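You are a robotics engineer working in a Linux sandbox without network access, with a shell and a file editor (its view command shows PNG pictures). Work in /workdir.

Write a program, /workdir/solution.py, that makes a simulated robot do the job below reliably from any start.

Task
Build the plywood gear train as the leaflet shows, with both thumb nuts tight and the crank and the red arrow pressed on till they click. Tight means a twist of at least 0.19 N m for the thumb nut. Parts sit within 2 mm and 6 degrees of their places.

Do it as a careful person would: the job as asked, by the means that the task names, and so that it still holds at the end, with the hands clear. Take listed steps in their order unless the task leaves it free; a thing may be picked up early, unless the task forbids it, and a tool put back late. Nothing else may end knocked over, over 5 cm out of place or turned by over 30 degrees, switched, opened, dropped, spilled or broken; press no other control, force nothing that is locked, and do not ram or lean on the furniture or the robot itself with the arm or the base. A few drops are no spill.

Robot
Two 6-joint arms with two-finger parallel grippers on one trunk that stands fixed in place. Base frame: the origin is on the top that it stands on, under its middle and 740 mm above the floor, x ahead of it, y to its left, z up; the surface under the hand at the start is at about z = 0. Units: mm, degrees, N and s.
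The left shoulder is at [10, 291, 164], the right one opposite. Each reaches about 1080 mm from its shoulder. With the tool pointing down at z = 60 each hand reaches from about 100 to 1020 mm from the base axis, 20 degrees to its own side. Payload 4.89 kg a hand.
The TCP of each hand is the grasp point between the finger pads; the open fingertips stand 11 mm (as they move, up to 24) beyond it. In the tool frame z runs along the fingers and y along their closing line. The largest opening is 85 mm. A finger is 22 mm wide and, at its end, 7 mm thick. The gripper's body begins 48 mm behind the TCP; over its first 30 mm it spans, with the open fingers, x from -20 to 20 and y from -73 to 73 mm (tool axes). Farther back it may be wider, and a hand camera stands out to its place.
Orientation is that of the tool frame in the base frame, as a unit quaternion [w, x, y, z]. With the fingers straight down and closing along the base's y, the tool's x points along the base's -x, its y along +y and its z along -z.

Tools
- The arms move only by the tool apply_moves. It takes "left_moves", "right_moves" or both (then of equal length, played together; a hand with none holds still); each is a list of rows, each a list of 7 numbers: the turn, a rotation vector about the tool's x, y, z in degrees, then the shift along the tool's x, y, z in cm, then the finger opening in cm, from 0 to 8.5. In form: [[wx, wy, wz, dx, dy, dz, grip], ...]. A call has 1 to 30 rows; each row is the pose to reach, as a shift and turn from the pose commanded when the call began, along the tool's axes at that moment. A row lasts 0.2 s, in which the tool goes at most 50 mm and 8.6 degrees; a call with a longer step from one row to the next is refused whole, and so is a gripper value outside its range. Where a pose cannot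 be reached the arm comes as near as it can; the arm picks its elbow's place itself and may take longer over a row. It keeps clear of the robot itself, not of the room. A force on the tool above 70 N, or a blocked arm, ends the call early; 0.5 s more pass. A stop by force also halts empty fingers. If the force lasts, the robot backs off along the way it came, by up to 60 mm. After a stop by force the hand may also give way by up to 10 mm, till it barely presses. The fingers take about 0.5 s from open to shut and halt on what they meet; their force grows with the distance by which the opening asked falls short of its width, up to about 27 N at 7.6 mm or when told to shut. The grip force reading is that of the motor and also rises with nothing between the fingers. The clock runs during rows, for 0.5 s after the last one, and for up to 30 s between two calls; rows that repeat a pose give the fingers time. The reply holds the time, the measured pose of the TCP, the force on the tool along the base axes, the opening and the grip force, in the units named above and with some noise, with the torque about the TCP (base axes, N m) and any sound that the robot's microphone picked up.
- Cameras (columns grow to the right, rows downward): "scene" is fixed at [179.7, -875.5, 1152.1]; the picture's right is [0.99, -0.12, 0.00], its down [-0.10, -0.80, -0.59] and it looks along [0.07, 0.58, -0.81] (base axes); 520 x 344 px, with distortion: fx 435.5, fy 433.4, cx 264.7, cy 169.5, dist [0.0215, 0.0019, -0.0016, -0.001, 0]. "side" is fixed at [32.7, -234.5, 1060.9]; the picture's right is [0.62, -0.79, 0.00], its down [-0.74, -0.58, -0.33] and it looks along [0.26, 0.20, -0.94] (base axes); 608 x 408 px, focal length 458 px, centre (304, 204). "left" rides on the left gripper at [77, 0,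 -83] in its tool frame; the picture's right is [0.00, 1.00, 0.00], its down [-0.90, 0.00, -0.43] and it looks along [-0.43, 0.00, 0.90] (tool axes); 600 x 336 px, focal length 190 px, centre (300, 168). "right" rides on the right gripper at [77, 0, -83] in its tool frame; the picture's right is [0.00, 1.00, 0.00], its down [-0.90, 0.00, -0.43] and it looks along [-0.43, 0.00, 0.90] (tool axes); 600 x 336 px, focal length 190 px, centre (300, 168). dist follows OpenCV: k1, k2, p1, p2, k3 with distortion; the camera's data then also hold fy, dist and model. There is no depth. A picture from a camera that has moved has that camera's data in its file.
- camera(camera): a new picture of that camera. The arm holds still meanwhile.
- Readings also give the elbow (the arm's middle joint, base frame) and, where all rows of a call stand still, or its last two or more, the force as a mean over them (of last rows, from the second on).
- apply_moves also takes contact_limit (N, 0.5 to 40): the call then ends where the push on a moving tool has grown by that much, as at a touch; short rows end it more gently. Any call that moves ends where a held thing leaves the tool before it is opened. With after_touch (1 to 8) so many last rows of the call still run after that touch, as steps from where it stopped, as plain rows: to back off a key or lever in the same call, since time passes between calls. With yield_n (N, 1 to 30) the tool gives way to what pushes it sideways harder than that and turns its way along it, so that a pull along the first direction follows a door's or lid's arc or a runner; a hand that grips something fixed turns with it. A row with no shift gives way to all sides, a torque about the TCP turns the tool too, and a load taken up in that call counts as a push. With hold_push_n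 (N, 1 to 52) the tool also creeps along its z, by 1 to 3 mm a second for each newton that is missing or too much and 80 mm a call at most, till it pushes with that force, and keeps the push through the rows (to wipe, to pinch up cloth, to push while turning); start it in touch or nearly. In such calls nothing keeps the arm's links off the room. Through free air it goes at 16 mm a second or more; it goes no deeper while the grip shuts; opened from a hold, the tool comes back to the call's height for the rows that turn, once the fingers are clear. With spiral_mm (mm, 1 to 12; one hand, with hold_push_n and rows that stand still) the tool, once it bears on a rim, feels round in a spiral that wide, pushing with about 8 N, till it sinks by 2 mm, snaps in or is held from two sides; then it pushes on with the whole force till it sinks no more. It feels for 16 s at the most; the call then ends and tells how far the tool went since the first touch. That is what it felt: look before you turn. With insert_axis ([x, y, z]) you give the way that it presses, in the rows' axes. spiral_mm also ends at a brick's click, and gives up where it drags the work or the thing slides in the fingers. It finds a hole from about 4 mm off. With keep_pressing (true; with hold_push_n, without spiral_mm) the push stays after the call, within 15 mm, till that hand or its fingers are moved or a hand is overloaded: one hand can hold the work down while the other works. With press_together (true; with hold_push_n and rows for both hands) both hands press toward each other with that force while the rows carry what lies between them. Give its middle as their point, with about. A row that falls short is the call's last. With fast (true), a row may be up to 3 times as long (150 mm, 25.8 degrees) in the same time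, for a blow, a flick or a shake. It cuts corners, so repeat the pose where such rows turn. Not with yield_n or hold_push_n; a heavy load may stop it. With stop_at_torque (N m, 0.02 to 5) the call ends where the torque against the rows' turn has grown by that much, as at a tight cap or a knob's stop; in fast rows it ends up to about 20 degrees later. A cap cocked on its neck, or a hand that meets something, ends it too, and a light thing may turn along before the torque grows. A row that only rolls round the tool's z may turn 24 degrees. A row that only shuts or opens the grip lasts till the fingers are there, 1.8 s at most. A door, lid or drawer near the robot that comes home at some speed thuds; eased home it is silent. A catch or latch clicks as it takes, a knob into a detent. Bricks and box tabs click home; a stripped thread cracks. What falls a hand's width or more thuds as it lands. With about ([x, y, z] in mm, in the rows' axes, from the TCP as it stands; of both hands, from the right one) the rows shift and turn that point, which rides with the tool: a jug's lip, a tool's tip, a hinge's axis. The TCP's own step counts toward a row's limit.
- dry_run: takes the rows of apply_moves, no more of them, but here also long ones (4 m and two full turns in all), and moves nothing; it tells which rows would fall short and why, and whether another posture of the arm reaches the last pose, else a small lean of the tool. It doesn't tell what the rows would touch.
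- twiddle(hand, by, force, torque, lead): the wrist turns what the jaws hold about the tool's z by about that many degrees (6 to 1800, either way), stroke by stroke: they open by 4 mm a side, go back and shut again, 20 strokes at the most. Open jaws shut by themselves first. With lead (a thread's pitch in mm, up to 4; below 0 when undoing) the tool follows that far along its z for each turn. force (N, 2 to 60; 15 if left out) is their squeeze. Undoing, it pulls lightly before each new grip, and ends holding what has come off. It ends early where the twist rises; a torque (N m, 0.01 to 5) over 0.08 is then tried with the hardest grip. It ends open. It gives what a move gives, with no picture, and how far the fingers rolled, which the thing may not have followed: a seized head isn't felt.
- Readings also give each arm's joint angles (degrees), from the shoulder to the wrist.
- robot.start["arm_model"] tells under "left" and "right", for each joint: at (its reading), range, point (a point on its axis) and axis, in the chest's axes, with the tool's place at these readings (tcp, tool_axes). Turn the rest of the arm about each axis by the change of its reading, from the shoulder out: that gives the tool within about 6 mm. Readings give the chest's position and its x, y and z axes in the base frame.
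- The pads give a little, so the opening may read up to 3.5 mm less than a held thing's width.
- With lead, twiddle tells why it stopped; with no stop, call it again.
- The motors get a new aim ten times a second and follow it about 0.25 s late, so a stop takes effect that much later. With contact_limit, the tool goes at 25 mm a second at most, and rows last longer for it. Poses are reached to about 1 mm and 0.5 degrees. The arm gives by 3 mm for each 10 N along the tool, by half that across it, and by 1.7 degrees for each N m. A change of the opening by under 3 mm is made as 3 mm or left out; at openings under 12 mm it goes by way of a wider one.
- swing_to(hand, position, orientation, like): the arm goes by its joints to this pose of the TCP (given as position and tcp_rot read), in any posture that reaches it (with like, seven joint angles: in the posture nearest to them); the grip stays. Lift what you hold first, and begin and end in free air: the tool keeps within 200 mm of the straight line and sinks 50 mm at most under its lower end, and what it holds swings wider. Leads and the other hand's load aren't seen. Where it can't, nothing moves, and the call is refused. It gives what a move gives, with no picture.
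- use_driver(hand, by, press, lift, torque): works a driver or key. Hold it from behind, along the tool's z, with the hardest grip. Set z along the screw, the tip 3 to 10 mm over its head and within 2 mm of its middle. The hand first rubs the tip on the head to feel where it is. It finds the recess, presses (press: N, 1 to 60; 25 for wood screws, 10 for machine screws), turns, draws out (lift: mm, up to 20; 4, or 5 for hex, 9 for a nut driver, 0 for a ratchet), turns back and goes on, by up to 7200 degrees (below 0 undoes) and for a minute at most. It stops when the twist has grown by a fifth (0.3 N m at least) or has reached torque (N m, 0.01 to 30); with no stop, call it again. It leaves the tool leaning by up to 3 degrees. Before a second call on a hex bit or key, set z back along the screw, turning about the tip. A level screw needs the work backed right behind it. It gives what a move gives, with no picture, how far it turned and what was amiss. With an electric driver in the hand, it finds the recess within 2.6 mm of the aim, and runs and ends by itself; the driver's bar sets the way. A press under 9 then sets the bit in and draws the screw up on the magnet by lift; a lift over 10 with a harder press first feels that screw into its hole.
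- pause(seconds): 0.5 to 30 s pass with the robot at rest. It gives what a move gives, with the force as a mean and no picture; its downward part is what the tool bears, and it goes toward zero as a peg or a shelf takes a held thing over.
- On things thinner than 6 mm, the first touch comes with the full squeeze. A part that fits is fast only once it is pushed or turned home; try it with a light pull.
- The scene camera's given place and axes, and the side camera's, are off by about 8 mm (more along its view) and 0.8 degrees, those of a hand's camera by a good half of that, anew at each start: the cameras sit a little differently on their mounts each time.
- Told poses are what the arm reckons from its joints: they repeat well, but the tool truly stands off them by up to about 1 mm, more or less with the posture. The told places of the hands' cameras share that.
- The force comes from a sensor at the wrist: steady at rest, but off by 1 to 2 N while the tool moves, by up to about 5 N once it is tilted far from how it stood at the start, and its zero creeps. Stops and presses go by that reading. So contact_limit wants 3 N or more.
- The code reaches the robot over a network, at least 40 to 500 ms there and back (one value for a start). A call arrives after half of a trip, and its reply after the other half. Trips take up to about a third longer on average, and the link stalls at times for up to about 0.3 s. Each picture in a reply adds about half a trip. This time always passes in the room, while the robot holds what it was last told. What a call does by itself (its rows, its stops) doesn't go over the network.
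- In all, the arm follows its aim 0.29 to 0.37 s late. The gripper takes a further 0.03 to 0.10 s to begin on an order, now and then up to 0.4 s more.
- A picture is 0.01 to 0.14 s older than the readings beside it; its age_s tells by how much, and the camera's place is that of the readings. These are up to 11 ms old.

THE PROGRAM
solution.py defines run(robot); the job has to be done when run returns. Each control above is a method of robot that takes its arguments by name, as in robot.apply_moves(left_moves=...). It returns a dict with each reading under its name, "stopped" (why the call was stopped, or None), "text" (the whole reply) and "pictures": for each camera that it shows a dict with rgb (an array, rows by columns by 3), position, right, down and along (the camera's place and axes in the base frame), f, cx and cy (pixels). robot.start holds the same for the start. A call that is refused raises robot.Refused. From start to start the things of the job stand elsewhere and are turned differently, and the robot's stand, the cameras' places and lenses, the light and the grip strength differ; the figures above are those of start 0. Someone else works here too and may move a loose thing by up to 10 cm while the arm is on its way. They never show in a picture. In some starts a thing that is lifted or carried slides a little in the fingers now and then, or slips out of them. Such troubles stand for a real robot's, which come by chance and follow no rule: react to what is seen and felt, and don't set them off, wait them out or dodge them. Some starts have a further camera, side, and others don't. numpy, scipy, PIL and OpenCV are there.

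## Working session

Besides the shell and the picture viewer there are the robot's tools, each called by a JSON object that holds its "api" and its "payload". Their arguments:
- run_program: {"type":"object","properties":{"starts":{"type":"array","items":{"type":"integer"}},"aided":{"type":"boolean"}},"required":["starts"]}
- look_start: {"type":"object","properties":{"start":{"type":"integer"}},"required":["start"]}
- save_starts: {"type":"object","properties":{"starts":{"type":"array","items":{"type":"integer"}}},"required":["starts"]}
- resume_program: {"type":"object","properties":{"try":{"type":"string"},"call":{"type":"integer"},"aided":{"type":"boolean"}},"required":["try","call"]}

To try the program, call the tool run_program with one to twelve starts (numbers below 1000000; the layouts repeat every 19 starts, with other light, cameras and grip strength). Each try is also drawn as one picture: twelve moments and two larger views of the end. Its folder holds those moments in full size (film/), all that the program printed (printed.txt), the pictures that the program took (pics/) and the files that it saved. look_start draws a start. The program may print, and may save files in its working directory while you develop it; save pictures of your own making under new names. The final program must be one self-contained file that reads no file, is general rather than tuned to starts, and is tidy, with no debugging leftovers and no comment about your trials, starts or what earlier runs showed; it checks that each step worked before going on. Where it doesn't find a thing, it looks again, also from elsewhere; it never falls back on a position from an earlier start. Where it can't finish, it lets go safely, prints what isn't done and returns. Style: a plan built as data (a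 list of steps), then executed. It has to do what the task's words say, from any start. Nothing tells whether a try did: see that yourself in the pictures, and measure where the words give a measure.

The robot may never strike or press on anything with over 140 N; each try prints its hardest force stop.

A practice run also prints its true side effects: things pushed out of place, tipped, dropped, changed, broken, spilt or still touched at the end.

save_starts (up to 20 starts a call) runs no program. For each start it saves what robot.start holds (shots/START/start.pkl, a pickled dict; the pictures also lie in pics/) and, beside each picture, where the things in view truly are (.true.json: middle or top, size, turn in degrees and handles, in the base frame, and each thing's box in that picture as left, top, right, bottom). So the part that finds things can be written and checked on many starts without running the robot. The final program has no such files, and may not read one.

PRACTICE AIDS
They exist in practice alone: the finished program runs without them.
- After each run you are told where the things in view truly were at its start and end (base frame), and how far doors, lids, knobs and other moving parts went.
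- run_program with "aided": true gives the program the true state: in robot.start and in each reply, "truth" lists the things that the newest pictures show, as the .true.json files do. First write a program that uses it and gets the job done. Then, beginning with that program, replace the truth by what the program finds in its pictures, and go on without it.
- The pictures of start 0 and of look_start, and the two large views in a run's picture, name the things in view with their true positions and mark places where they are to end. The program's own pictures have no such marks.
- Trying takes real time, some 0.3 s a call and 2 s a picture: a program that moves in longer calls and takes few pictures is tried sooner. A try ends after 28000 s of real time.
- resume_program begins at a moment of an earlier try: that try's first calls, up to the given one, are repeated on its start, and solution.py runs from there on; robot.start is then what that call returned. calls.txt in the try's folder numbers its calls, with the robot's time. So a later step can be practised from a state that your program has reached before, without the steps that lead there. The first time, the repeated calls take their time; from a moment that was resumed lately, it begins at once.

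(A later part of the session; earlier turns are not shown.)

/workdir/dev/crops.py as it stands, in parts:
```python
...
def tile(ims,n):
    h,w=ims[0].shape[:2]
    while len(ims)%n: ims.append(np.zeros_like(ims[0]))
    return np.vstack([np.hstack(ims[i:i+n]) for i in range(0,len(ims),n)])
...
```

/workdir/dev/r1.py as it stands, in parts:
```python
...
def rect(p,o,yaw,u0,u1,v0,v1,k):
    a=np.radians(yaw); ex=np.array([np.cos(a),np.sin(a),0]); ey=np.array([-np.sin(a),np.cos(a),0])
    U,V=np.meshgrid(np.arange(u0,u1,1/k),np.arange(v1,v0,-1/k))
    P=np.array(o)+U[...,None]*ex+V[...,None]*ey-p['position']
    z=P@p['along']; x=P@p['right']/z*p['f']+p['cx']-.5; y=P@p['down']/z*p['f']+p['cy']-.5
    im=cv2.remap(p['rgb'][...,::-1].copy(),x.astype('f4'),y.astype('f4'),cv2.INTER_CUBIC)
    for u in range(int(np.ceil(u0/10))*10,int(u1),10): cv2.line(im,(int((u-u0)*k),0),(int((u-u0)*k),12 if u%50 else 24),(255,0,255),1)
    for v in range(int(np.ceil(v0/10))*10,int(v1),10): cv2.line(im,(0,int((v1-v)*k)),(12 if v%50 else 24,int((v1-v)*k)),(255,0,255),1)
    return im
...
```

View /workdir/v/a.png

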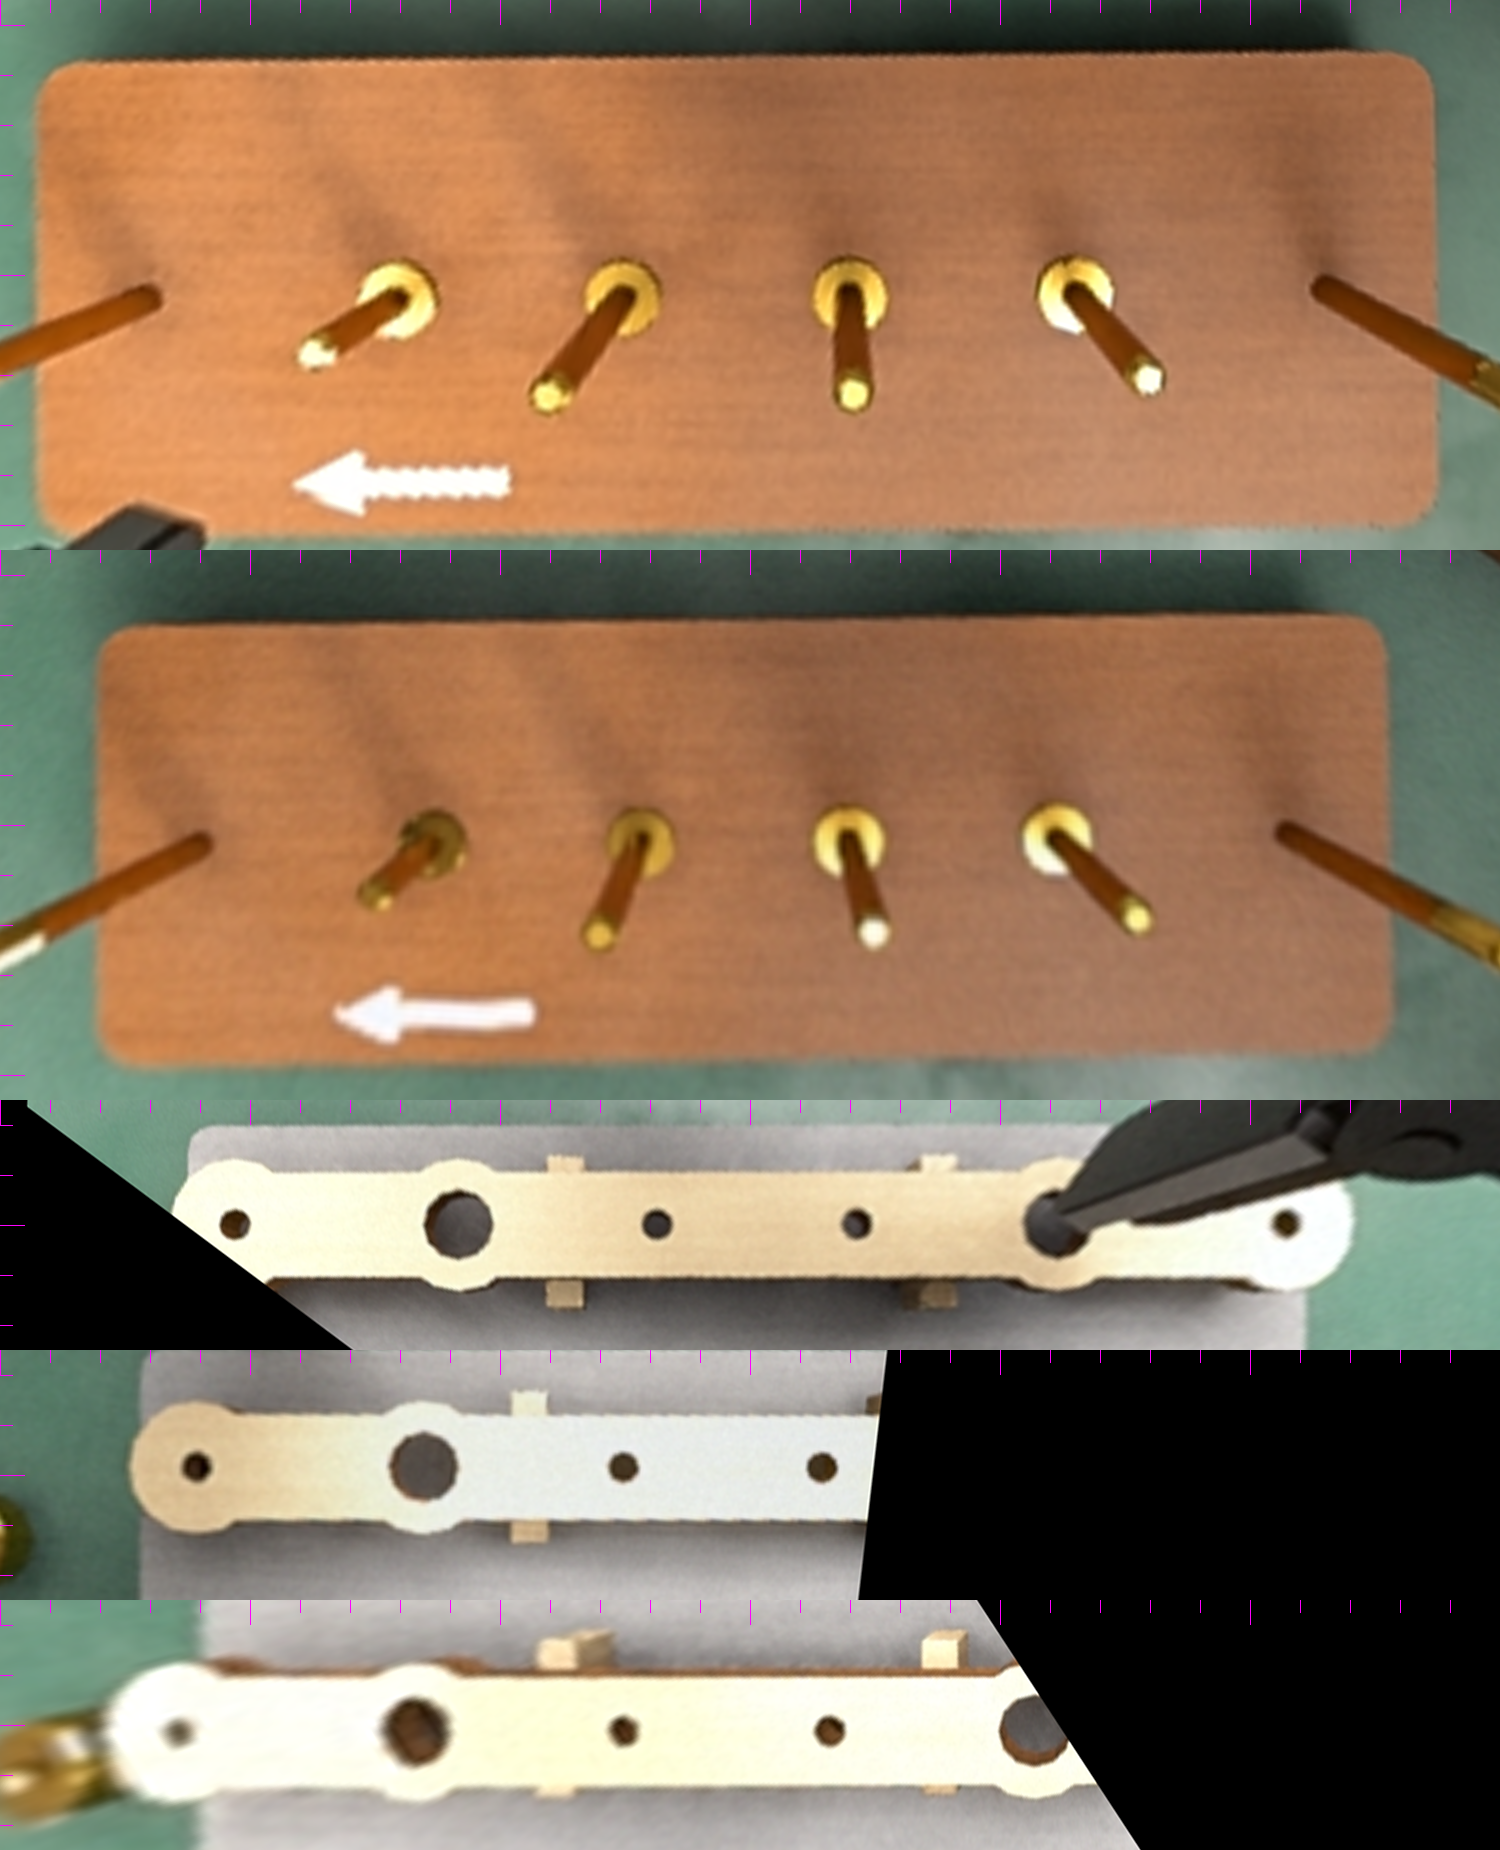

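```bash
cd /workdir; mkdir -p src; cat > src/a_geometry.py <<'E'
import itertools
import math
from dataclasses import dataclass, field

import cv2
import numpy as np
from scipy.spatial.transform import Rotation

# ----------------------------------------------------------------------------
# Geometry. Lengths are in mm, angles in degrees, poses are 4 x 4 matrices.
# ----------------------------------------------------------------------------

X, Y, Z = np.eye(3)


def unit(v):
    v = np.asarray(v, float)
    return v / (np.linalg.norm(v, axis=-1, keepdims=True) + 1e-12)


def norm(v):
    return float(np.linalg.norm(v))


def wrap(angle, period=360.0):
    return (angle + period / 2) % period - period / 2


def heading(v):
    return math.degrees(math.atan2(v[1], v[0]))


def toward(angle):
    return np.array([math.cos(math.radians(angle)), math.sin(math.radians(angle)), 0.0])


def between(a, b):
    return math.degrees(math.acos(np.clip(unit(a) @ unit(b), -1, 1)))


def shift(*offset):
    pose = np.eye(4)
    pose[:3, 3] = np.ravel(offset)
    return pose


def turn(vector):
    """The pose turned by a rotation vector."""
    pose = np.eye(4)
    pose[:3, :3] = cv2.Rodrigues(np.radians(np.asarray(vector, float)))[0]
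    return pose


def turn_of(pose):
    return Rotation.from_matrix(pose[:3, :3]).as_rotvec(degrees=True)


def about(point, vector):
    return shift(point) @ turn(vector) @ shift(-np.asarray(point))


def nudge(six):
    """A pose from three shifts and a rotation vector."""
    pose = turn(six[3:])
    pose[:3, 3] = six[:3]
    return pose


def flat(x, y, z, yaw):
    return nudge([x, y, z, 0, 0, yaw])


def frame(x, y, z, origin):
    pose = np.eye(4)
    pose[:3] = np.column_stack([x, y, z, origin])
    return pose


def inverse(pose):
    back = np.eye(4)
    back[:3, :3] = pose[:3, :3].T
    back[:3, 3] = -pose[:3, :3].T @ pose[:3, 3]
    return back


def apply(pose, points):
    return np.asarray(points, float) @ pose[:3, :3].T + pose[:3, 3]


def yaw_of(pose):
    return heading(pose[:3, 0])


def tilt_of(pose):
    return between(pose[:3, 2], Z)


def aligning(a, b):
    """The rotation vector of the shortest turn from direction a to direction b."""
    axis = np.cross(a, b)
    if norm(axis) < 1e-6:
        axis = np.cross(a, X if abs(a[0]) < 0.9 else Y)
    return unit(axis) * between(a, b)


@dataclass
class Solid:
    """A box, or a cylinder along z, given by its middle pose and its half sizes."""
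    pose: np.ndarray
    half: np.ndarray
    round: bool = False

    def moved(self, pose):
        return Solid(pose @ self.pose, self.half, self.round)

    def distance(self, points):
        q = np.abs((points - self.pose[:3, 3]) @ self.pose[:3, :3])
        if self.round:
            q = np.stack([np.hypot(q[..., 0], q[..., 1]) - self.half[0], q[..., 2] - self.half[2]], -1)
        else:
            q = q - self.half
        return np.linalg.norm(np.maximum(q, 0), axis=-1) + np.minimum(q.max(-1), 0)

    def hides(self, eye, points, grow):
        """Which points lie behind this solid, seen from the eye."""
        origin = (eye - self.pose[:3, 3]) @ self.pose[:3, :3]
        ray = (points - eye) @ self.pose[:3, :3] + 1e-9
        half = self.half + grow
        a, b = (-half - origin) / ray, (half - origin) / ray
        enter, leave = np.minimum(a, b).max(1), np.maximum(a, b).min(1)
        if self.round:
            square = (ray[:, :2] ** 2).sum(1)
            middle = -(ray[:, :2] @ origin[:2]) / square
            chord = middle ** 2 - (origin[:2] @ origin[:2] - half[0] ** 2) / square
            reach = np.where(chord > 0, np.sqrt(np.abs(chord)), -1.0)
            enter, leave = np.maximum(enter, middle - reach), np.minimum(leave, middle + reach)
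        return (enter < leave) & (enter < 1) & (leave > 0)


def box(x0, x1, y0, y1, z0, z1):
    low, high = np.array([x0, y0, z0], float), np.array([x1, y1, z1], float)
    return Solid(shift((low + high) / 2), np.abs(high - low) / 2)


def cylinder(radius, z0, z1, x=0.0, y=0.0):
    return Solid(shift(x, y, (z0 + z1) / 2), np.array([radius, radius, (z1 - z0) / 2], float), True)
E
cat > dev/shape0.py <<'E'
# development copy of the shape tools, with free dimensions
exec(open('/workdir/src/a_geometry.py').read())
def circle(r,x=0.,y=0.,n=None,phase=0.):
    n=n or 32
    a=np.radians(phase+np.arange(n)*360/n); return np.c_[x+r*np.cos(a),y+r*np.sin(a)]
def cog(n,levels,phase=0.):
    side=[(r,-math.asin(w/r)) for r,w in levels]+[(r,math.asin(w/r)) for r,w in levels[::-1]]
    return np.array([[r*math.cos(a+math.radians(phase+k*360/n)),r*math.sin(a+math.radians(phase+k*360/n))] for k in range(n) for r,a in side])
def rounded(hx,hy,r):
    return np.array([[sx*(hx-r)+r*math.cos(math.radians(a0+a)),sy*(hy-r)+r*math.sin(math.radians(a0+a))] for sx,sy,a0 in((1,1,0),(-1,1,90),(-1,-1,180),(1,-1,270)) for a in(0,30,60,90)])
class Shape:
    def __init__(s): s.E=[]; s.rounds=[]; s.solids=[]
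    def rim(s,poly,z,up=1,hole=False,n=None,side=True):
        a,b=poly,np.roll(poly,-1,0)
        for i,(p,q) in enumerate(zip(a,b)):
            k=n[i] if n is not None else 1
            t=np.r_[unit(q-p),0]; o=np.array([t[1],-t[0],0])*(-1 if hole else 1)
            for j in range(k): s.E.append(np.r_[p+(q-p)*(j+.5)/k,z,t,up*Z,o if side else up*Z])
        return s
    def line(s,p,q,A,B,k):
        p,q=np.array(p,float),np.array(q,float)
        for j in range(k): s.E.append(np.r_[p+(q-p)*(j+.5)/k,unit(q-p),A,B])
    def edges(s,eye):
        E=np.array(s.E); P,T,A,B=E[:,:3],E[:,3:6],E[:,6:9],E[:,9:12]
        v=unit(eye-P); ok=((v*A).sum(1)>0.12)|((v*B).sum(1)>0.12)
        Ps,Ts,oks=[P],[T],[ok]
        for x,y,r,z0,z1,k in s.rounds:
            d=eye[:2]-[x,y]; L=norm(d); a=math.atan2(d[1],d[0]); b=math.acos(min(1,r/L))
            for sg in(-1,1):
                Ps.append(np.c_[np.full(k,x+r*math.cos(a+sg*b)),np.full(k,y+r*math.sin(a+sg*b)),np.linspace(z0,z1,k+2)[1:-1]]); Ts.append(np.tile(Z,(k,1))); oks.append(np.full(k,L>2*r))
        return np.vstack(Ps),np.vstack(Ts),np.concatenate(oks)
FING=[box(-14,14,41,75,-90,13),box(-14,14,-75,-41,-90,13)]
MOUNT=frame([0,1,0],[-.9026,0,-.4305],[-.4305,0,.9026],[77,0,-83])
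class View:
    def __init__(s,p):
        s.told=frame(p['right'],p['down'],p['along'],p['position']); s.f=p['f']; s.c=np.array([p['cx'],p['cy']])-.5; s.hand=p['cam']; s.rgb=p['rgb']
        im=cv2.GaussianBlur(p['rgb'].astype('f4'),(0,0),0.6)
        s.gx=cv2.Scharr(im,-1,1,0)/32; s.gy=cv2.Scharr(im,-1,0,1)/32
        s.tool=s.told@inverse(MOUNT)
    def px(s,Pc): return Pc[:,:2]/Pc[:,2:]*s.f+s.c
def look(im,uv):
    return cv2.remap(im,uv[...,0].astype('f4'),uv[...,1].astype('f4'),cv2.INTER_CUBIC,borderMode=cv2.BORDER_REPLICATE)
def match(view,uv,n,width):
    s=np.arange(-round(5*width+2),round(5*width+2)+1)*.5
    q=uv[:,None]+s[None,:,None]*n[:,None]
    gx,gy=look(view.gx,q),look(view.gy,q)
    d2=((gx*n[:,None,None,0]+gy*n[:,None,None,1])**2).sum(2); t2=(gx**2+gy**2).sum(2)
    d=np.sqrt(d2); peak=(d[:,1:-1]>=d[:,:-2])&(d[:,1:-1]>=d[:,2:])
    q=(d/(d+12)*(d2/(t2+1e-6))**2)[:,1:-1]*peak
    k=(q*np.exp(-.5*(s[1:-1]/width)**2)).argmax(1); i=np.arange(len(k))
    a,b,c=d[i,k],d[i,k+1],d[i,k+2]
    return s[k+1]+.25*(a-c)/np.minimum(a-2*b+c,-1e-6)*peak[i,k],q[i,k]
def fit(pairs,x0,prior,widths,verbose=False):
    """pairs(x) -> list of (view, camera pose, shape, pose)"""
    x=np.array(x0,float); prior=np.array(prior,float)
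    for width in widths:
        obs=[]
        for view,cam,shape,pose in pairs(x):
            T=inverse(cam)@pose; eye=inverse(T)[:3,3]; P,Tn,ok=shape.edges(eye)
            for so in shape.solids: ok&=~so.hides(eye,P,-.4)
            for so in FING: ok&=~so.moved(inverse(pose)@view.tool).hides(eye,P,4)
            Pc=apply(T,P); ok&=Pc[:,2]>20; Pc[:,2]=np.maximum(Pc[:,2],1); uv=view.px(Pc); ok&=(uv>4).all(1)&(uv<[595,331]).all(1)
            if not ok.any(): obs.append(None); continue
            t=view.px(apply(T,P[ok]+Tn[ok]*.1))-uv[ok]; t=unit(t); n=np.c_[t[:,1],-t[:,0]]
            off,q=match(view,uv[ok],n,width)
            obs.append((ok,uv[ok]+n*off[:,None],n,q/(1+(off/(width*.6))**2),off,uv[ok]))
        def res(x):
            r=[]
            for o,(view,cam,shape,pose) in zip(obs,pairs(x)):
                if o is None: continue
                T=inverse(cam)@pose; P=shape.edges(inverse(T)[:3,3])[0][o[0]]
                r.append(((view.px(apply(T,P))-o[1])*o[2]).sum(1)*np.sqrt(o[3]))
            return np.r_[np.concatenate(r),(x-x0)/prior]
        r=res(x); J=np.column_stack([(res(x+.01*e)-r)/.01 for e in np.eye(len(x))])
        x=x-np.linalg.solve(J.T@J,J.T@r)
    off=np.concatenate([o[4] for o in obs if o]); w=np.concatenate([o[3] for o in obs if o])
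    if verbose: print('rms',np.sqrt((w*off**2).sum()/w.sum()).round(3),'support',w.mean().round(2),'n',len(w))
    return x,obs,np.sqrt(np.diag(np.linalg.inv(J.T@J)))*.3
def draw(view,o,k=4,pad=12):
    im=cv2.resize(view.rgb[...,::-1].copy(),None,fx=k,fy=k,interpolation=cv2.INTER_CUBIC)
    if o is None: return im
    for p,w in zip(o[5],o[3]): cv2.circle(im,tuple(np.round((p+.5)*k-.5).astype(int)),1,(255,0,255) if w>.2 else (255,255,0),-1)
    a=np.maximum(o[5].min(0)-pad,0)*k; b=(o[5].max(0)+pad)*k
    return im[int(a[1]):int(b[1]),int(a[0]):int(b[0])]
def sheet(ims,n,w,h):
    out=[]
    for im in ims:
        k=min(w/im.shape[1],h/im.shape[0]); im=cv2.resize(im,None,fx=k,fy=k,interpolation=cv2.INTER_AREA if k<1 else cv2.INTER_CUBIC)[:h,:w]
        t=np.zeros((h,w,3),'u1'); t[:im.shape[0],:im.shape[1]]=im; out.append(t)
    while len(out)%n: out.append(out[0]*0)
    return np.vstack([np.hstack(out[i:i+n]) for i in range(0,len(out),n)])
E
cat > dev/m1.py <<'E'
exec(open('/workdir/dev/shape0.py').read())
import pickle,functools
def load(r): return pickle.load(open(f'/workdir/runs/{r}/shots.pkl','rb'))
D=dict(hx=133,hy=45,cr=8,top=18,a1=-63,a2=-21,a3=21,a4=63,p1=-111,p2=111,wr=7,wz=1,pr=3,h1=44,h2=60,h3=60,h4=56,hp=74,ax0=-86,ax1=-74,ax2=-46,ay=-35,aw=2.5,ah=6)
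@functools.lru_cache(200)
def base(vals,pins=True):
    d=dict(zip(D,vals)); s=Shape(); top=d['top']
    s.rim(rounded(d['hx'],d['hy'],d['cr']),top,n=[1,1,1,60,1,1,1,20]*2,side=False)
    s.rim(rounded(d['hx'],d['hy'],d['cr']),0,up=-1,n=[1,1,1,20,1,1,1,8]*2)
    s.solids.append(box(-d['hx'],d['hx'],-d['hy'],d['hy'],0,top))
    for k in '1234':
        s.rim(circle(d['wr'],d['a'+k],n=16),top+d['wz'])
        s.solids.append(cylinder(3.5,top,d['h'+k],d['a'+k]))
        if pins: s.rounds.append((d['a'+k],0,d['pr'],top+3,d['h'+k]-2,8)); s.rim(circle(2,d['a'+k],n=8),d['h'+k]); s.solids[-1]=cylinder(3,top,d['h'+k]-.5,d['a'+k])
    for k in '12':
        s.solids.append(cylinder(3,top,d['hp']-.5,d['p'+k]))
        if pins: s.rounds.append((d['p'+k],0,d['pr'],top,d['hp']-2,12)); s.rim(circle(2,d['p'+k],n=8),d['hp'])
    y,w,h=d['ay'],d['aw'],d['ah']
    s.rim(np.array([[d['ax0'],y],[d['ax1'],y-h],[d['ax1'],y-w],[d['ax2'],y-w],[d['ax2'],y+w],[d['ax1'],y+w],[d['ax1'],y+h]]),top,n=[4,1,8,2,8,1,4],side=False)
    return s
if __name__=='__main__':
  mounts={}
  for run,b0 in(('004_start10',(295,71,33)),('004_start0',(287,-39,170))):
    S=load(run)
    for hand in('left','right'):
        V=[View(s) for s in S if s['tag']=='gear train base' and s['cam']==hand]
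        v0=tuple(D.values())
        def pairs(x,V=V[:5],pins=False): return [(v,v.told@nudge(x[3:9]),base(v0,pins),flat(b0[0]+x[0],b0[1]+x[1],0,b0[2]+x[2])) for v in V]
        x,obs,sd=fit(pairs,np.zeros(9),[1,1,1,5,5,8,.5,.5,.5],[10,10,8,6,4,3,2,1.5,1,1],True); print(run,hand,x.round(2),sd.round(2))
        mounts[run,hand]=x
        if hand=='left':
            def pairs2(x): return [(v,v.told@nudge(x[3:9]),base(tuple(x[9:]),True),flat(b0[0]+x[0],b0[1]+x[1],0,b0[2]+x[2])) for v in V]
            pr=np.r_[1,1,1,5,5,8,.5,.5,.5,.001,[5]*(len(D)-1)]
            x,obs,sd=fit(pairs2,np.r_[x,v0],pr,[5,4,3,3,2,2,1.5,1,1,1],True); print(x[:9].round(2),dict(zip(D,x[9:].round(2).tolist())))
            if run=='004_start10': cv2.imwrite('v/a.png',sheet([draw(V[i],obs[i],3) for i in(1,3,5,8)],2,900,520))
E
time python3 dev/m1.py
```

```text
rms 0.271 support 0.59 n 1052
004_start10 left [ 0.42 -0.17  0.4   1.32 -3.65  7.51  0.29  0.01  0.09] [0.03 0.02 0.13 0.16 0.09 0.03 0.03 0.06 0.12]
rms 0.245 support 0.61 n 2823
[ 0.27 -0.33  0.47  1.53 -2.37  5.07  0.34 -0.06 -0.01] {'hx': 133.0, 'hy': 45.09, 'cr': 8.26, 'top': 20.54, 'a1': -63.83, 'a2': -21.19, 'a3': 21.36, 'a4': 63.94, 'p1': -111.83, 'p2': 111.83, 'wr': 6.89, 'wz': 1.96, 'pr': 2.9, 'h1': 48.5, 'h2': 62.32, 'h3': 64.57, 'h4': 58.38, 'hp': 74.55, 'ax0': -85.52, 'ax1': -71.24, 'ax2': -43.72, 'ay': -35.14, 'aw': 2.53, 'ah': 6.58}
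rms 0.281 support 0.56 n 1118
004_start10 right [ 0.32  0.28  0.44  1.5  -0.07 -5.94  0.61 -0.03  0.11] [0.03 0.02 0.13 0.17 0.11 0.04 0.03 0.06 0.12]
rms 0.293 support 0.56 n 1086
004_start0 left [-0.81  0.15 -0.35  0.06 -5.93 -7.03  0.05 -0.12 -0.16] [0.03 0.02 0.13 0.18 0.11 0.04 0.03 0.06 0.12]
rms 0.261 support 0.57 n 2962
[-0.62  0.1  -0.22 -0.33 -5.49 -8.72 -0.03 -0.02 -0.27] {'hx': 133.0, 'hy': 45.1, 'cr': 8.22, 'top': 19.84, 'a1': -63.92, 'a2': -21.35, 'a3': 21.35, 'a4': 64.05, 'p1': -112.03, 'p2': 112.07, 'wr': 6.94, 'wz': 1.68, 'pr': 2.85, 'h1': 45.09, 'h2': 61.56, 'h3': 62.46, 'h4': 59.56, 'hp': 73.56, 'ax0': -84.58, 'ax1': -71.42, 'ax2': -43.83, 'ay': -34.99, 'aw': 2.33, 'ah': 6.52}
rms 0.261 support 0.53 n 1075
004_start0 right [-1.67 -0.47 -0.24  3.04  0.1  -0.8  -0.27  0.39  0.09] [0.03 0.02 0.13 0.17 0.11 0.04 0.03 0.06 0.12]
real	0m8.440s
user	0m9.949s
sys	0m0.328s
```

View /workdir/v/a.png

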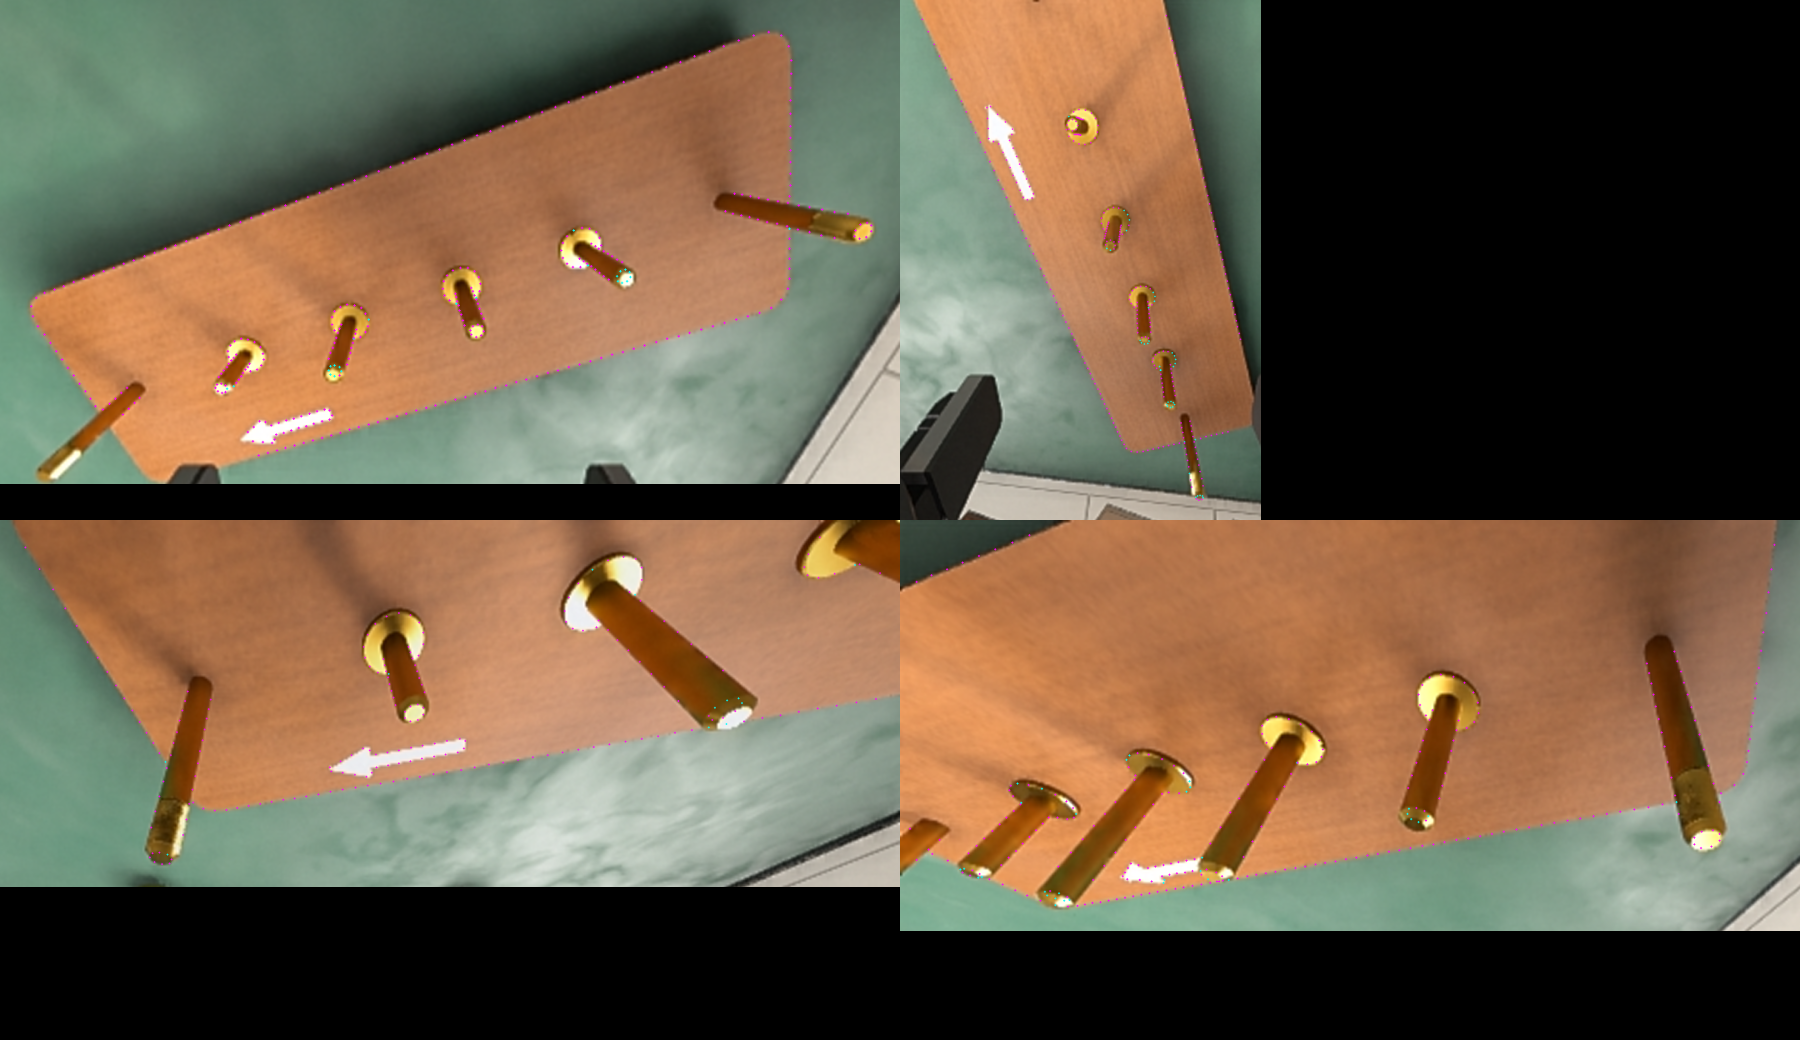

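```bash
cd /workdir; cat > dev/m2.py <<'E'
exec(open('/workdir/dev/m1.py').read().split("if __name__")[0])
D.update(top=20,a1=-63.9,a2=-21.3,a3=21.3,a4=63.9,p1=-111.9,p2=111.9,wz=1.8,pr=2.9,h1=46,h2=62,h3=62,h4=58.5,ax0=-85.3,ax1=-71.3,ax2=-43.8,aw=2.5,ah=6.5)
mounts={}
for run,b0 in(('004_start10',(295,71,33)),('004_start0',(287,-39,170))):
    S=load(run)
    for hand in('left','right'):
        V=[View(s) for s in S if s['tag']=='gear train base' and s['cam']==hand]
        v0=tuple(D.values())
        def pairs(x,V=V[:5],pins=False): return [(v,v.told@nudge(x[3:9]),base(v0,pins),flat(b0[0]+x[0],b0[1]+x[1],0,b0[2]+x[2])) for v in V]
        x,obs,sd=fit(pairs,np.zeros(9),[1,1,1,5,5,8,.5,.5,.5],[10,10,8,6,4,3,2,1.5,1,1]);
        x,obs,sd=fit(lambda x:pairs(x,V,True),x,[1,1,1,5,5,8,.5,.5,.5],[2,1.5,1,1],True); print(run,hand,x.round(2))
        mounts[run,hand]=nudge(x[3:])
pickle.dump(mounts,open('dev/mounts.pkl','wb'))
def rect(v,cam,pose,z,half,k):
    U,W=np.meshgrid(np.arange(-half,half,1/k),np.arange(half,-half,-1/k))
    uv=v.px(apply(inverse(cam)@pose,np.c_[U.ravel(),W.ravel(),np.full(U.size,z)])).reshape(U.shape+(2,))
    im=look(v.rgb[...,::-1].copy(),uv)
    for u in range(-30,31,5):
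        cv2.line(im,(int((u+half)*k),0),(int((u+half)*k),8 if u%10 else 16),(255,0,255),1); cv2.line(im,(0,int((half-u)*k)),(8 if u%10 else 16,int((half-u)*k)),(255,0,255),1)
    cv2.drawMarker(im,(int(half*k),int(half*k)),(255,0,255),0,8,1)
    return im
S=load('004_start10'); ims=[]
for i,pose,z in((13,flat(355,390,16,-108),15),(14,flat(355,390,16,-108),6),(11,flat(334,234.5,16,69),6),(9,flat(334,234.5,16,69),69),(16,flat(415,252,16,-64),6),(15,flat(415,252,16,-64),51),(42,flat(300,-307,16,-59),12),(45,flat(277,-181,16,106),6)):
    v=View(S[i]); ims.append(rect(v,v.told@mounts['004_start10',v.hand],pose,z,32,7))
cv2.imwrite('v/a.png',sheet(ims,4,448,448))
E
time python3 dev/m2.py
```

```text
rms 0.293 support 0.58 n 2832
004_start10 left [ 0.3  -0.37  0.47  1.45 -3.13  5.43  0.19 -0.05  0.01]
rms 0.289 support 0.55 n 1819
004_start10 right [ 0.31  0.3   0.42  1.61  0.38 -7.9   0.5  -0.04  0.11]
rms 0.285 support 0.55 n 2962
004_start0 left [-0.64  0.1  -0.24 -0.35 -5.21 -8.72  0.03 -0.02 -0.24]
rms 0.28 support 0.5 n 1742
004_start0 right [-1.39 -0.5  -0.25  3.52  0.33 -2.75 -0.45  0.27  0.05]
real	0m2.307s
user	0m2.469s
sys	0m0.197s
```

View /workdir/v/a.png

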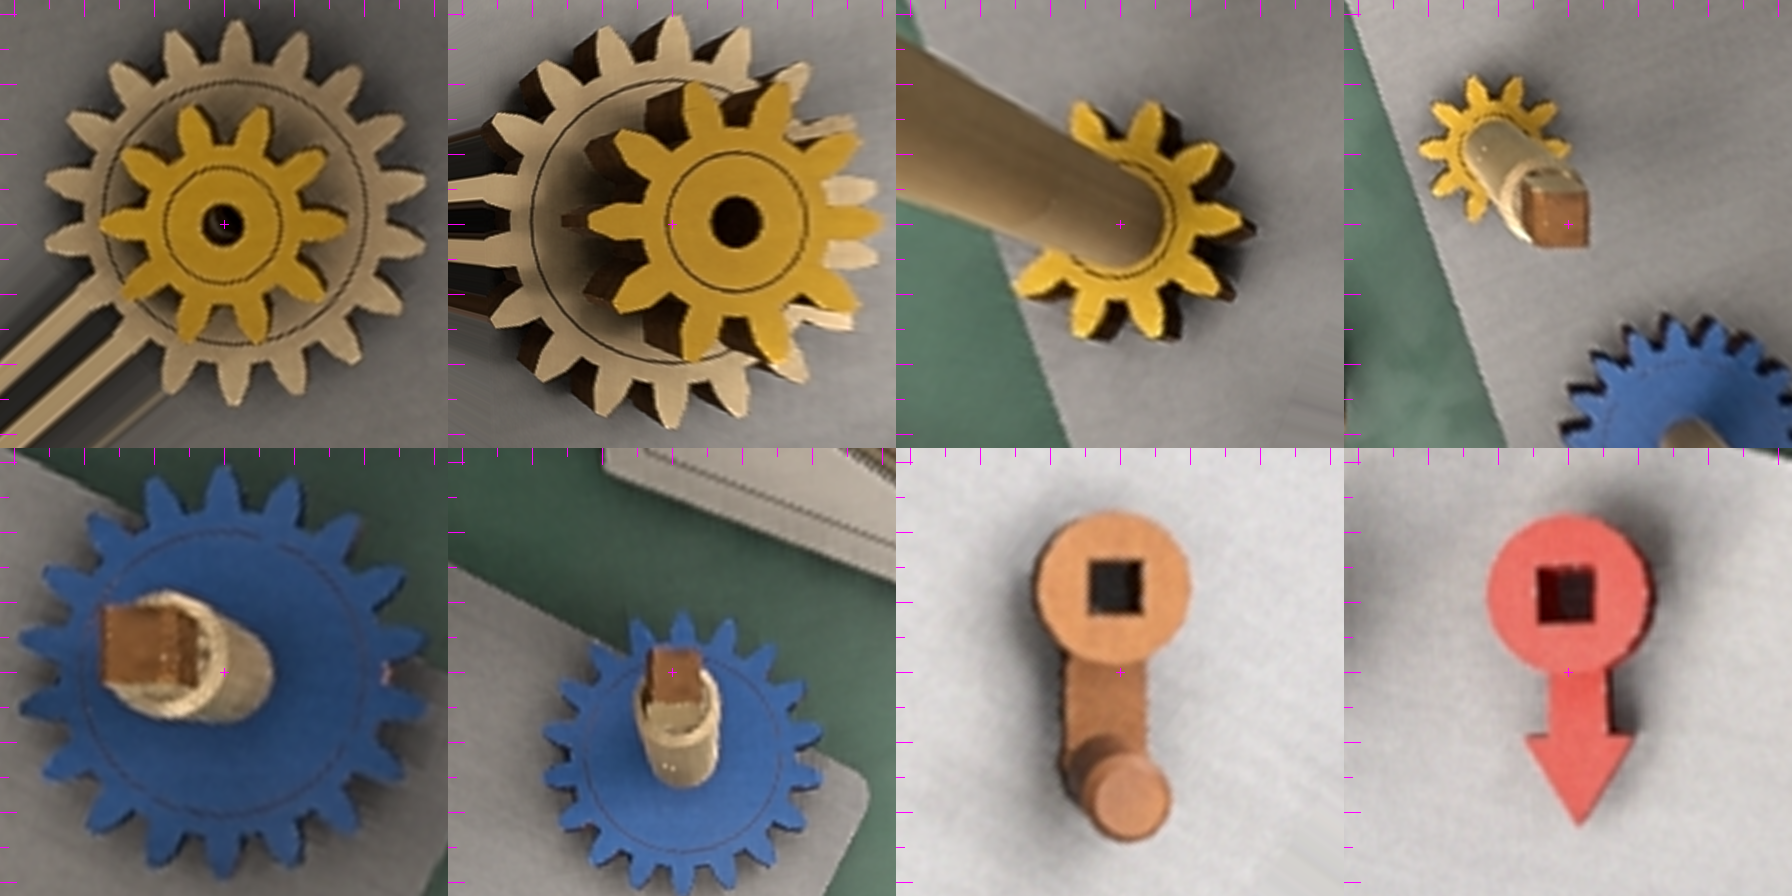

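```bash
cd /workdir; cat > dev/m3.py <<'E'
exec(open('/workdir/dev/m1.py').read().split("if __name__")[0])
mounts=pickle.load(open('dev/mounts.pkl','rb'))
def wheel(s,n,d,k,z,phase,z0):
    lv=[(d[k+'r0'],d[k+'w0']),(d[k+'r1']*0+({10:15,18:27}[n]),d[k+'w1']),(d[k+'r2'],d[k+'w2'])]
    s.rim(cog(n,lv,phase),z,n=[2,1,1,1,2,2]*n,side=False); s.solids.append(cylinder(d[k+'r2'],z0,z-.2))
SM=dict(sr0=11.2,sw0=1.9,sr1=15,sw1=2,sr2=17.5,sw2=.7); BG=dict(br0=23.2,bw0=2.5,br1=27,bw1=2,br2=29.5,bw2=.8)
def double(d):
    s=Shape(); wheel(s,10,d,'s',d['z2'],0,9); wheel(s,18,d,'b',d['z1'],10,0); s.rim(circle(d['hole'],n=12),d['z2'],hole=True,side=False); s.rim(circle(d['ring'],n=16),d['z2'],side=False) if 0 else 0; return s
def shaft(s,d):
    s.rounds.append((0,0,d['r'],7,d['zs']-2,14)); s.solids.append(cylinder(7,6,d['zs']-1)); s.rim(circle(d['r'],n=16),d['zs']-1.2); s.rim(circle(d['rs'],n=16),d['zs'],side=False)
    a,b=d['qx'],d['qy']; s.solids.append(box(-a,a,-b,b,d['zs'],d['zt']-1))
    for sx in(-1,1):
        for sy in(-1,1): s.line([sx*a,sy*b,d['zs']],[sx*a,sy*b,d['zt']-2],sx*X,sy*Y,4)
    s.rim(np.array([[d['tx'],d['ty']],[-d['tx'],d['ty']],[-d['tx'],-d['ty']],[d['tx'],-d['ty']]]),d['zt'],n=[3]*4,side=False)
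def pinion(d): s=Shape(); wheel(s,10,d,'s',d['z1'],0,0); shaft(s,d); return s
def output(d): s=Shape(); wheel(s,18,d,'b',d['z1'],10,0); shaft(s,d); return s
def ring(d,n=32):
    s=Shape(); s.rim(circle(d['r'],n=n),d['h'],n=[32//n]*n); s.rim(circle(d['r'],n=n),0,-1,n=[32//n]*n); s.rim(circle(d['hole'],n=12),d['h'],hole=True,side=False); s.rounds.append((0,0,d['r'],0,d['h'],6)); s.solids.append(cylinder(d['r'],0,d['h'])); return s
def sq(a): return np.array([[a,a],[-a,a],[-a,-a],[a,-a]])
def hub(d):
    s=Shape(); s.rim(circle(d['r']),d['h']); s.rim(sq(d['q']),d['h'],hole=True,side=False,n=[4]*4); s.solids.append(cylinder(d['r'],0,d['h'])); s.rounds.append((0,0,d['r'],0,d['h'],4)); return s
def arrow(d):
    s=hub(d); w,hw,y0,y1=d['w'],d['hw'],d['y0'],d['y1']
    s.rim(np.array([[-w,-10],[-w,y0],[-hw,y0],[0,y1],[hw,y0],[w,y0],[w,-10]]),d['t'],n=[5,2,7,7,2,5,0]); return s
def crank(d):
    s=hub(d); w=d['w']; s.rim(np.array([[-w,-10],[-w,d['y']+4],[w,d['y']+4],[w,-10]]),d['t'],n=[7,0,7,0])
    s.rounds.append((0,d['y'],d['kr'],d['t'],d['kh']-1,6)); s.solids.append(cylinder(d['kr'],0,d['kh']-1,0,d['y'])); s.rim(circle(d['kr'],0,d['y'],16),d['kh']-1); s.rim(circle(d['kt'],0,d['y'],16),d['kh'],side=False); return s
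def bridge(d):
    s=Shape()
    for x,r in((-111.9,d['h1']),(-63.9,d['h2']),(-21.3,d['h3']),(21.3,d['h3']),(63.9,d['h2']),(111.9,d['h1'])): s.rim(circle(r,x,n=12),d['t'],hole=True,side=False)
    for sg in(-1,1):
        for a,b in((-103,-73),(-55,55),(73,103)): s.line([a,sg*d['w'],d['t']],[b,sg*d['w'],d['t']],Z,Z,int((b-a)/3))
        c=circle(d['R'],sg*111.9,n=32); s.rim(c,d['t'],n=[int(abs(p[0])>104) for p in c],side=False)
        c=circle(d['R'],sg*63.9,n=32); s.rim(c,d['t'],n=[int(abs(p[1])>11.5) for p in c],side=False)
    return s
SH=dict(z1=6,r=7,rs=5.8,qx=4,qy=4,tx=3,ty=4)
jobs=[('004_start10',[13,14],flat(355,390,16,-108),double,dict(SM,**BG,z1=6,z2=15,hole=3.2,ring=8)),
('004_start0',[9,10,11],flat(359,255,16,-25),double,dict(SM,**BG,z1=6,z2=15,hole=3.2,ring=8)),
('004_start10',[9,10,11,12,15],flat(334,234.5,16,69),pinion,dict(SM,**SH,zs=57,zt=69)),
('004_start10',[15,16,17,9],flat(415,252,16,-64),output,dict(BG,**SH,zs=39,zt=51)),
('004_start10',[18,19,20],flat(311,325,16,0),ring,dict(r=10,h=18,hole=3.5)),
('004_start0',[16,17],flat(320,415,0,0),ring,dict(r=10,h=9,hole=3.5)),
('004_start10',[26,27,28],flat(337,-389,16,0),ring,dict(r=9,h=36,hole=3.5)),
('004_start10',[35,36,37],flat(198,-139,0,92),lambda d:ring(d,12),dict(r=13,h=12,hole=3.5)),
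('004_start10',[42,43],flat(300,-307,16,-59)@shift(0,12,0),crank,dict(r=11,h=12,q=4,w=6,t=6,y=-28,kr=6,kh=22,kt=5)),
('004_start10',[44,45,46],flat(277,-181,16,106)@shift(0,11,0),arrow,dict(r=11,h=12,q=4,w=4,t=6,hw=8,y0=-20,y1=-33)),
('004_start10',[32,33,34],flat(392,-270,25,-89),bridge,dict(h1=3.2,h2=7.2,h3=3.2,t=6,w=11,R=14))]
ims=[]
for run,ids,pose,fn,d0 in jobs:
    S=load(run); V=[View(S[i]) for i in ids]; mk=functools.lru_cache(100)(lambda vals: fn(dict(zip(d0,vals))))
    def pairs(x): return [(v,v.told@mounts[run,v.hand],mk(tuple(x[4:])),pose@flat(*x[:4])) for v in V]
    x=np.r_[0,0,0,0,list(d0.values())]
    x,obs,sd=fit(pairs,x,np.r_[2,2,.01,2,[.001]*len(d0)],[4,3,2,1.5,1.5])
    x,obs,sd=fit(pairs,x,np.r_[2,2,.3,2,[1.]*len(d0)],[3,2,2,1.5,1,1],True)
    print(fn.__name__,x[:4].round(2),{k:round(v,2) for k,v in zip(d0,x[4:].tolist())})
    ims.append(draw(V[2 if len(V)>2 else 1],obs[2 if len(V)>2 else 1],6,6))
cv2.imwrite('v/a.png',sheet(ims[1:],5,360,420))
E
time python3 dev/m3.py
```

```text
rms 0.345 support 0.59 n 477
double [-0.22  0.25  0.04 -0.56] {'sr0': 11.36, 'sw0': 2.15, 'sr1': 15.0, 'sw1': 2.19, 'sr2': 17.48, 'sw2': 0.62, 'br0': 23.2, 'bw0': 2.62, 'br1': 27.0, 'bw1': 2.12, 'br2': 29.37, 'bw2': 0.67, 'z1': 6.26, 'z2': 15.12, 'hole': 3.11, 'ring': 8.0}
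rms 0.262 support 0.65 n 755
double [0.04 0.25 0.02 0.2 ] {'sr0': 11.43, 'sw0': 2.22, 'sr1': 15.0, 'sw1': 2.18, 'sr2': 17.55, 'sw2': 0.65, 'br0': 23.35, 'bw0': 2.67, 'br1': 27.0, 'bw1': 2.17, 'br2': 29.51, 'bw2': 0.66, 'z1': 6.16, 'z2': 15.07, 'hole': 3.02, 'ring': 8.0}
rms 0.308 support 0.55 n 629
pinion [-0.28  0.48  0.07  0.21] {'sr0': 11.47, 'sw0': 2.28, 'sr1': 15.0, 'sw1': 2.23, 'sr2': 17.5, 'sw2': 0.67, 'z1': 6.13, 'r': 7.04, 'rs': 5.61, 'qx': 4.16, 'qy': 3.84, 'tx': 3.3, 'ty': 3.9, 'zs': 57.8, 'zt': 68.81}
rms 0.295 support 0.5 n 876
output [-0.06 -0.28  0.04  0.05] {'br0': 23.32, 'bw0': 2.66, 'br1': 27.0, 'bw1': 2.08, 'br2': 29.46, 'bw2': 0.74, 'z1': 6.08, 'r': 7.06, 'rs': 5.58, 'qx': 4.03, 'qy': 3.92, 'tx': 3.04, 'ty': 3.97, 'zs': 39.61, 'zt': 50.71}
rms 0.381 support 0.54 n 195
ring [-0.01 -0.42 -0.06 -0.  ] {'r': 10.07, 'h': 17.83, 'hole': 3.47}
rms 0.255 support 0.49 n 126
ring [-0.22  0.03  0.08 -0.  ] {'r': 9.98, 'h': 9.28, 'hole': 3.64}
rms 0.261 support 0.63 n 192
ring [-0.49  0.93 -0.21 -0.  ] {'r': 8.99, 'h': 35.39, 'hole': 3.57}
rms 0.458 support 0.45 n 164
<lambda> [ 0.87  0.16  0.01 -0.26] {'r': 12.54, 'h': 11.48, 'hole': 3.66}
rms 0.297 support 0.57 n 228
crank [-0.54  0.24 -0.2  -0.17] {'r': 11.03, 'h': 11.3, 'q': 4.02, 'w': 6.03, 't': 5.29, 'y': -28.2, 'kr': 6.1, 'kh': 21.17, 'kt': 4.62}
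rms 0.245 support 0.6 n 251
arrow [ 0.9  -0.3  -0.16  0.18] {'r': 10.91, 'h': 11.19, 'q': 3.98, 'w': 4.13, 't': 5.03, 'hw': 8.0, 'y0': -20.01, 'y1': -33.24}
rms 0.279 support 0.68 n 523
bridge [-0.72 -0.24 -0.01 -0.15] {'h1': 3.25, 'h2': 7.41, 'h3': 3.21, 't': 5.87, 'w': 11.19, 'R': 14.09}
real	0m6.682s
user	0m6.337s
sys	0m0.411s
```

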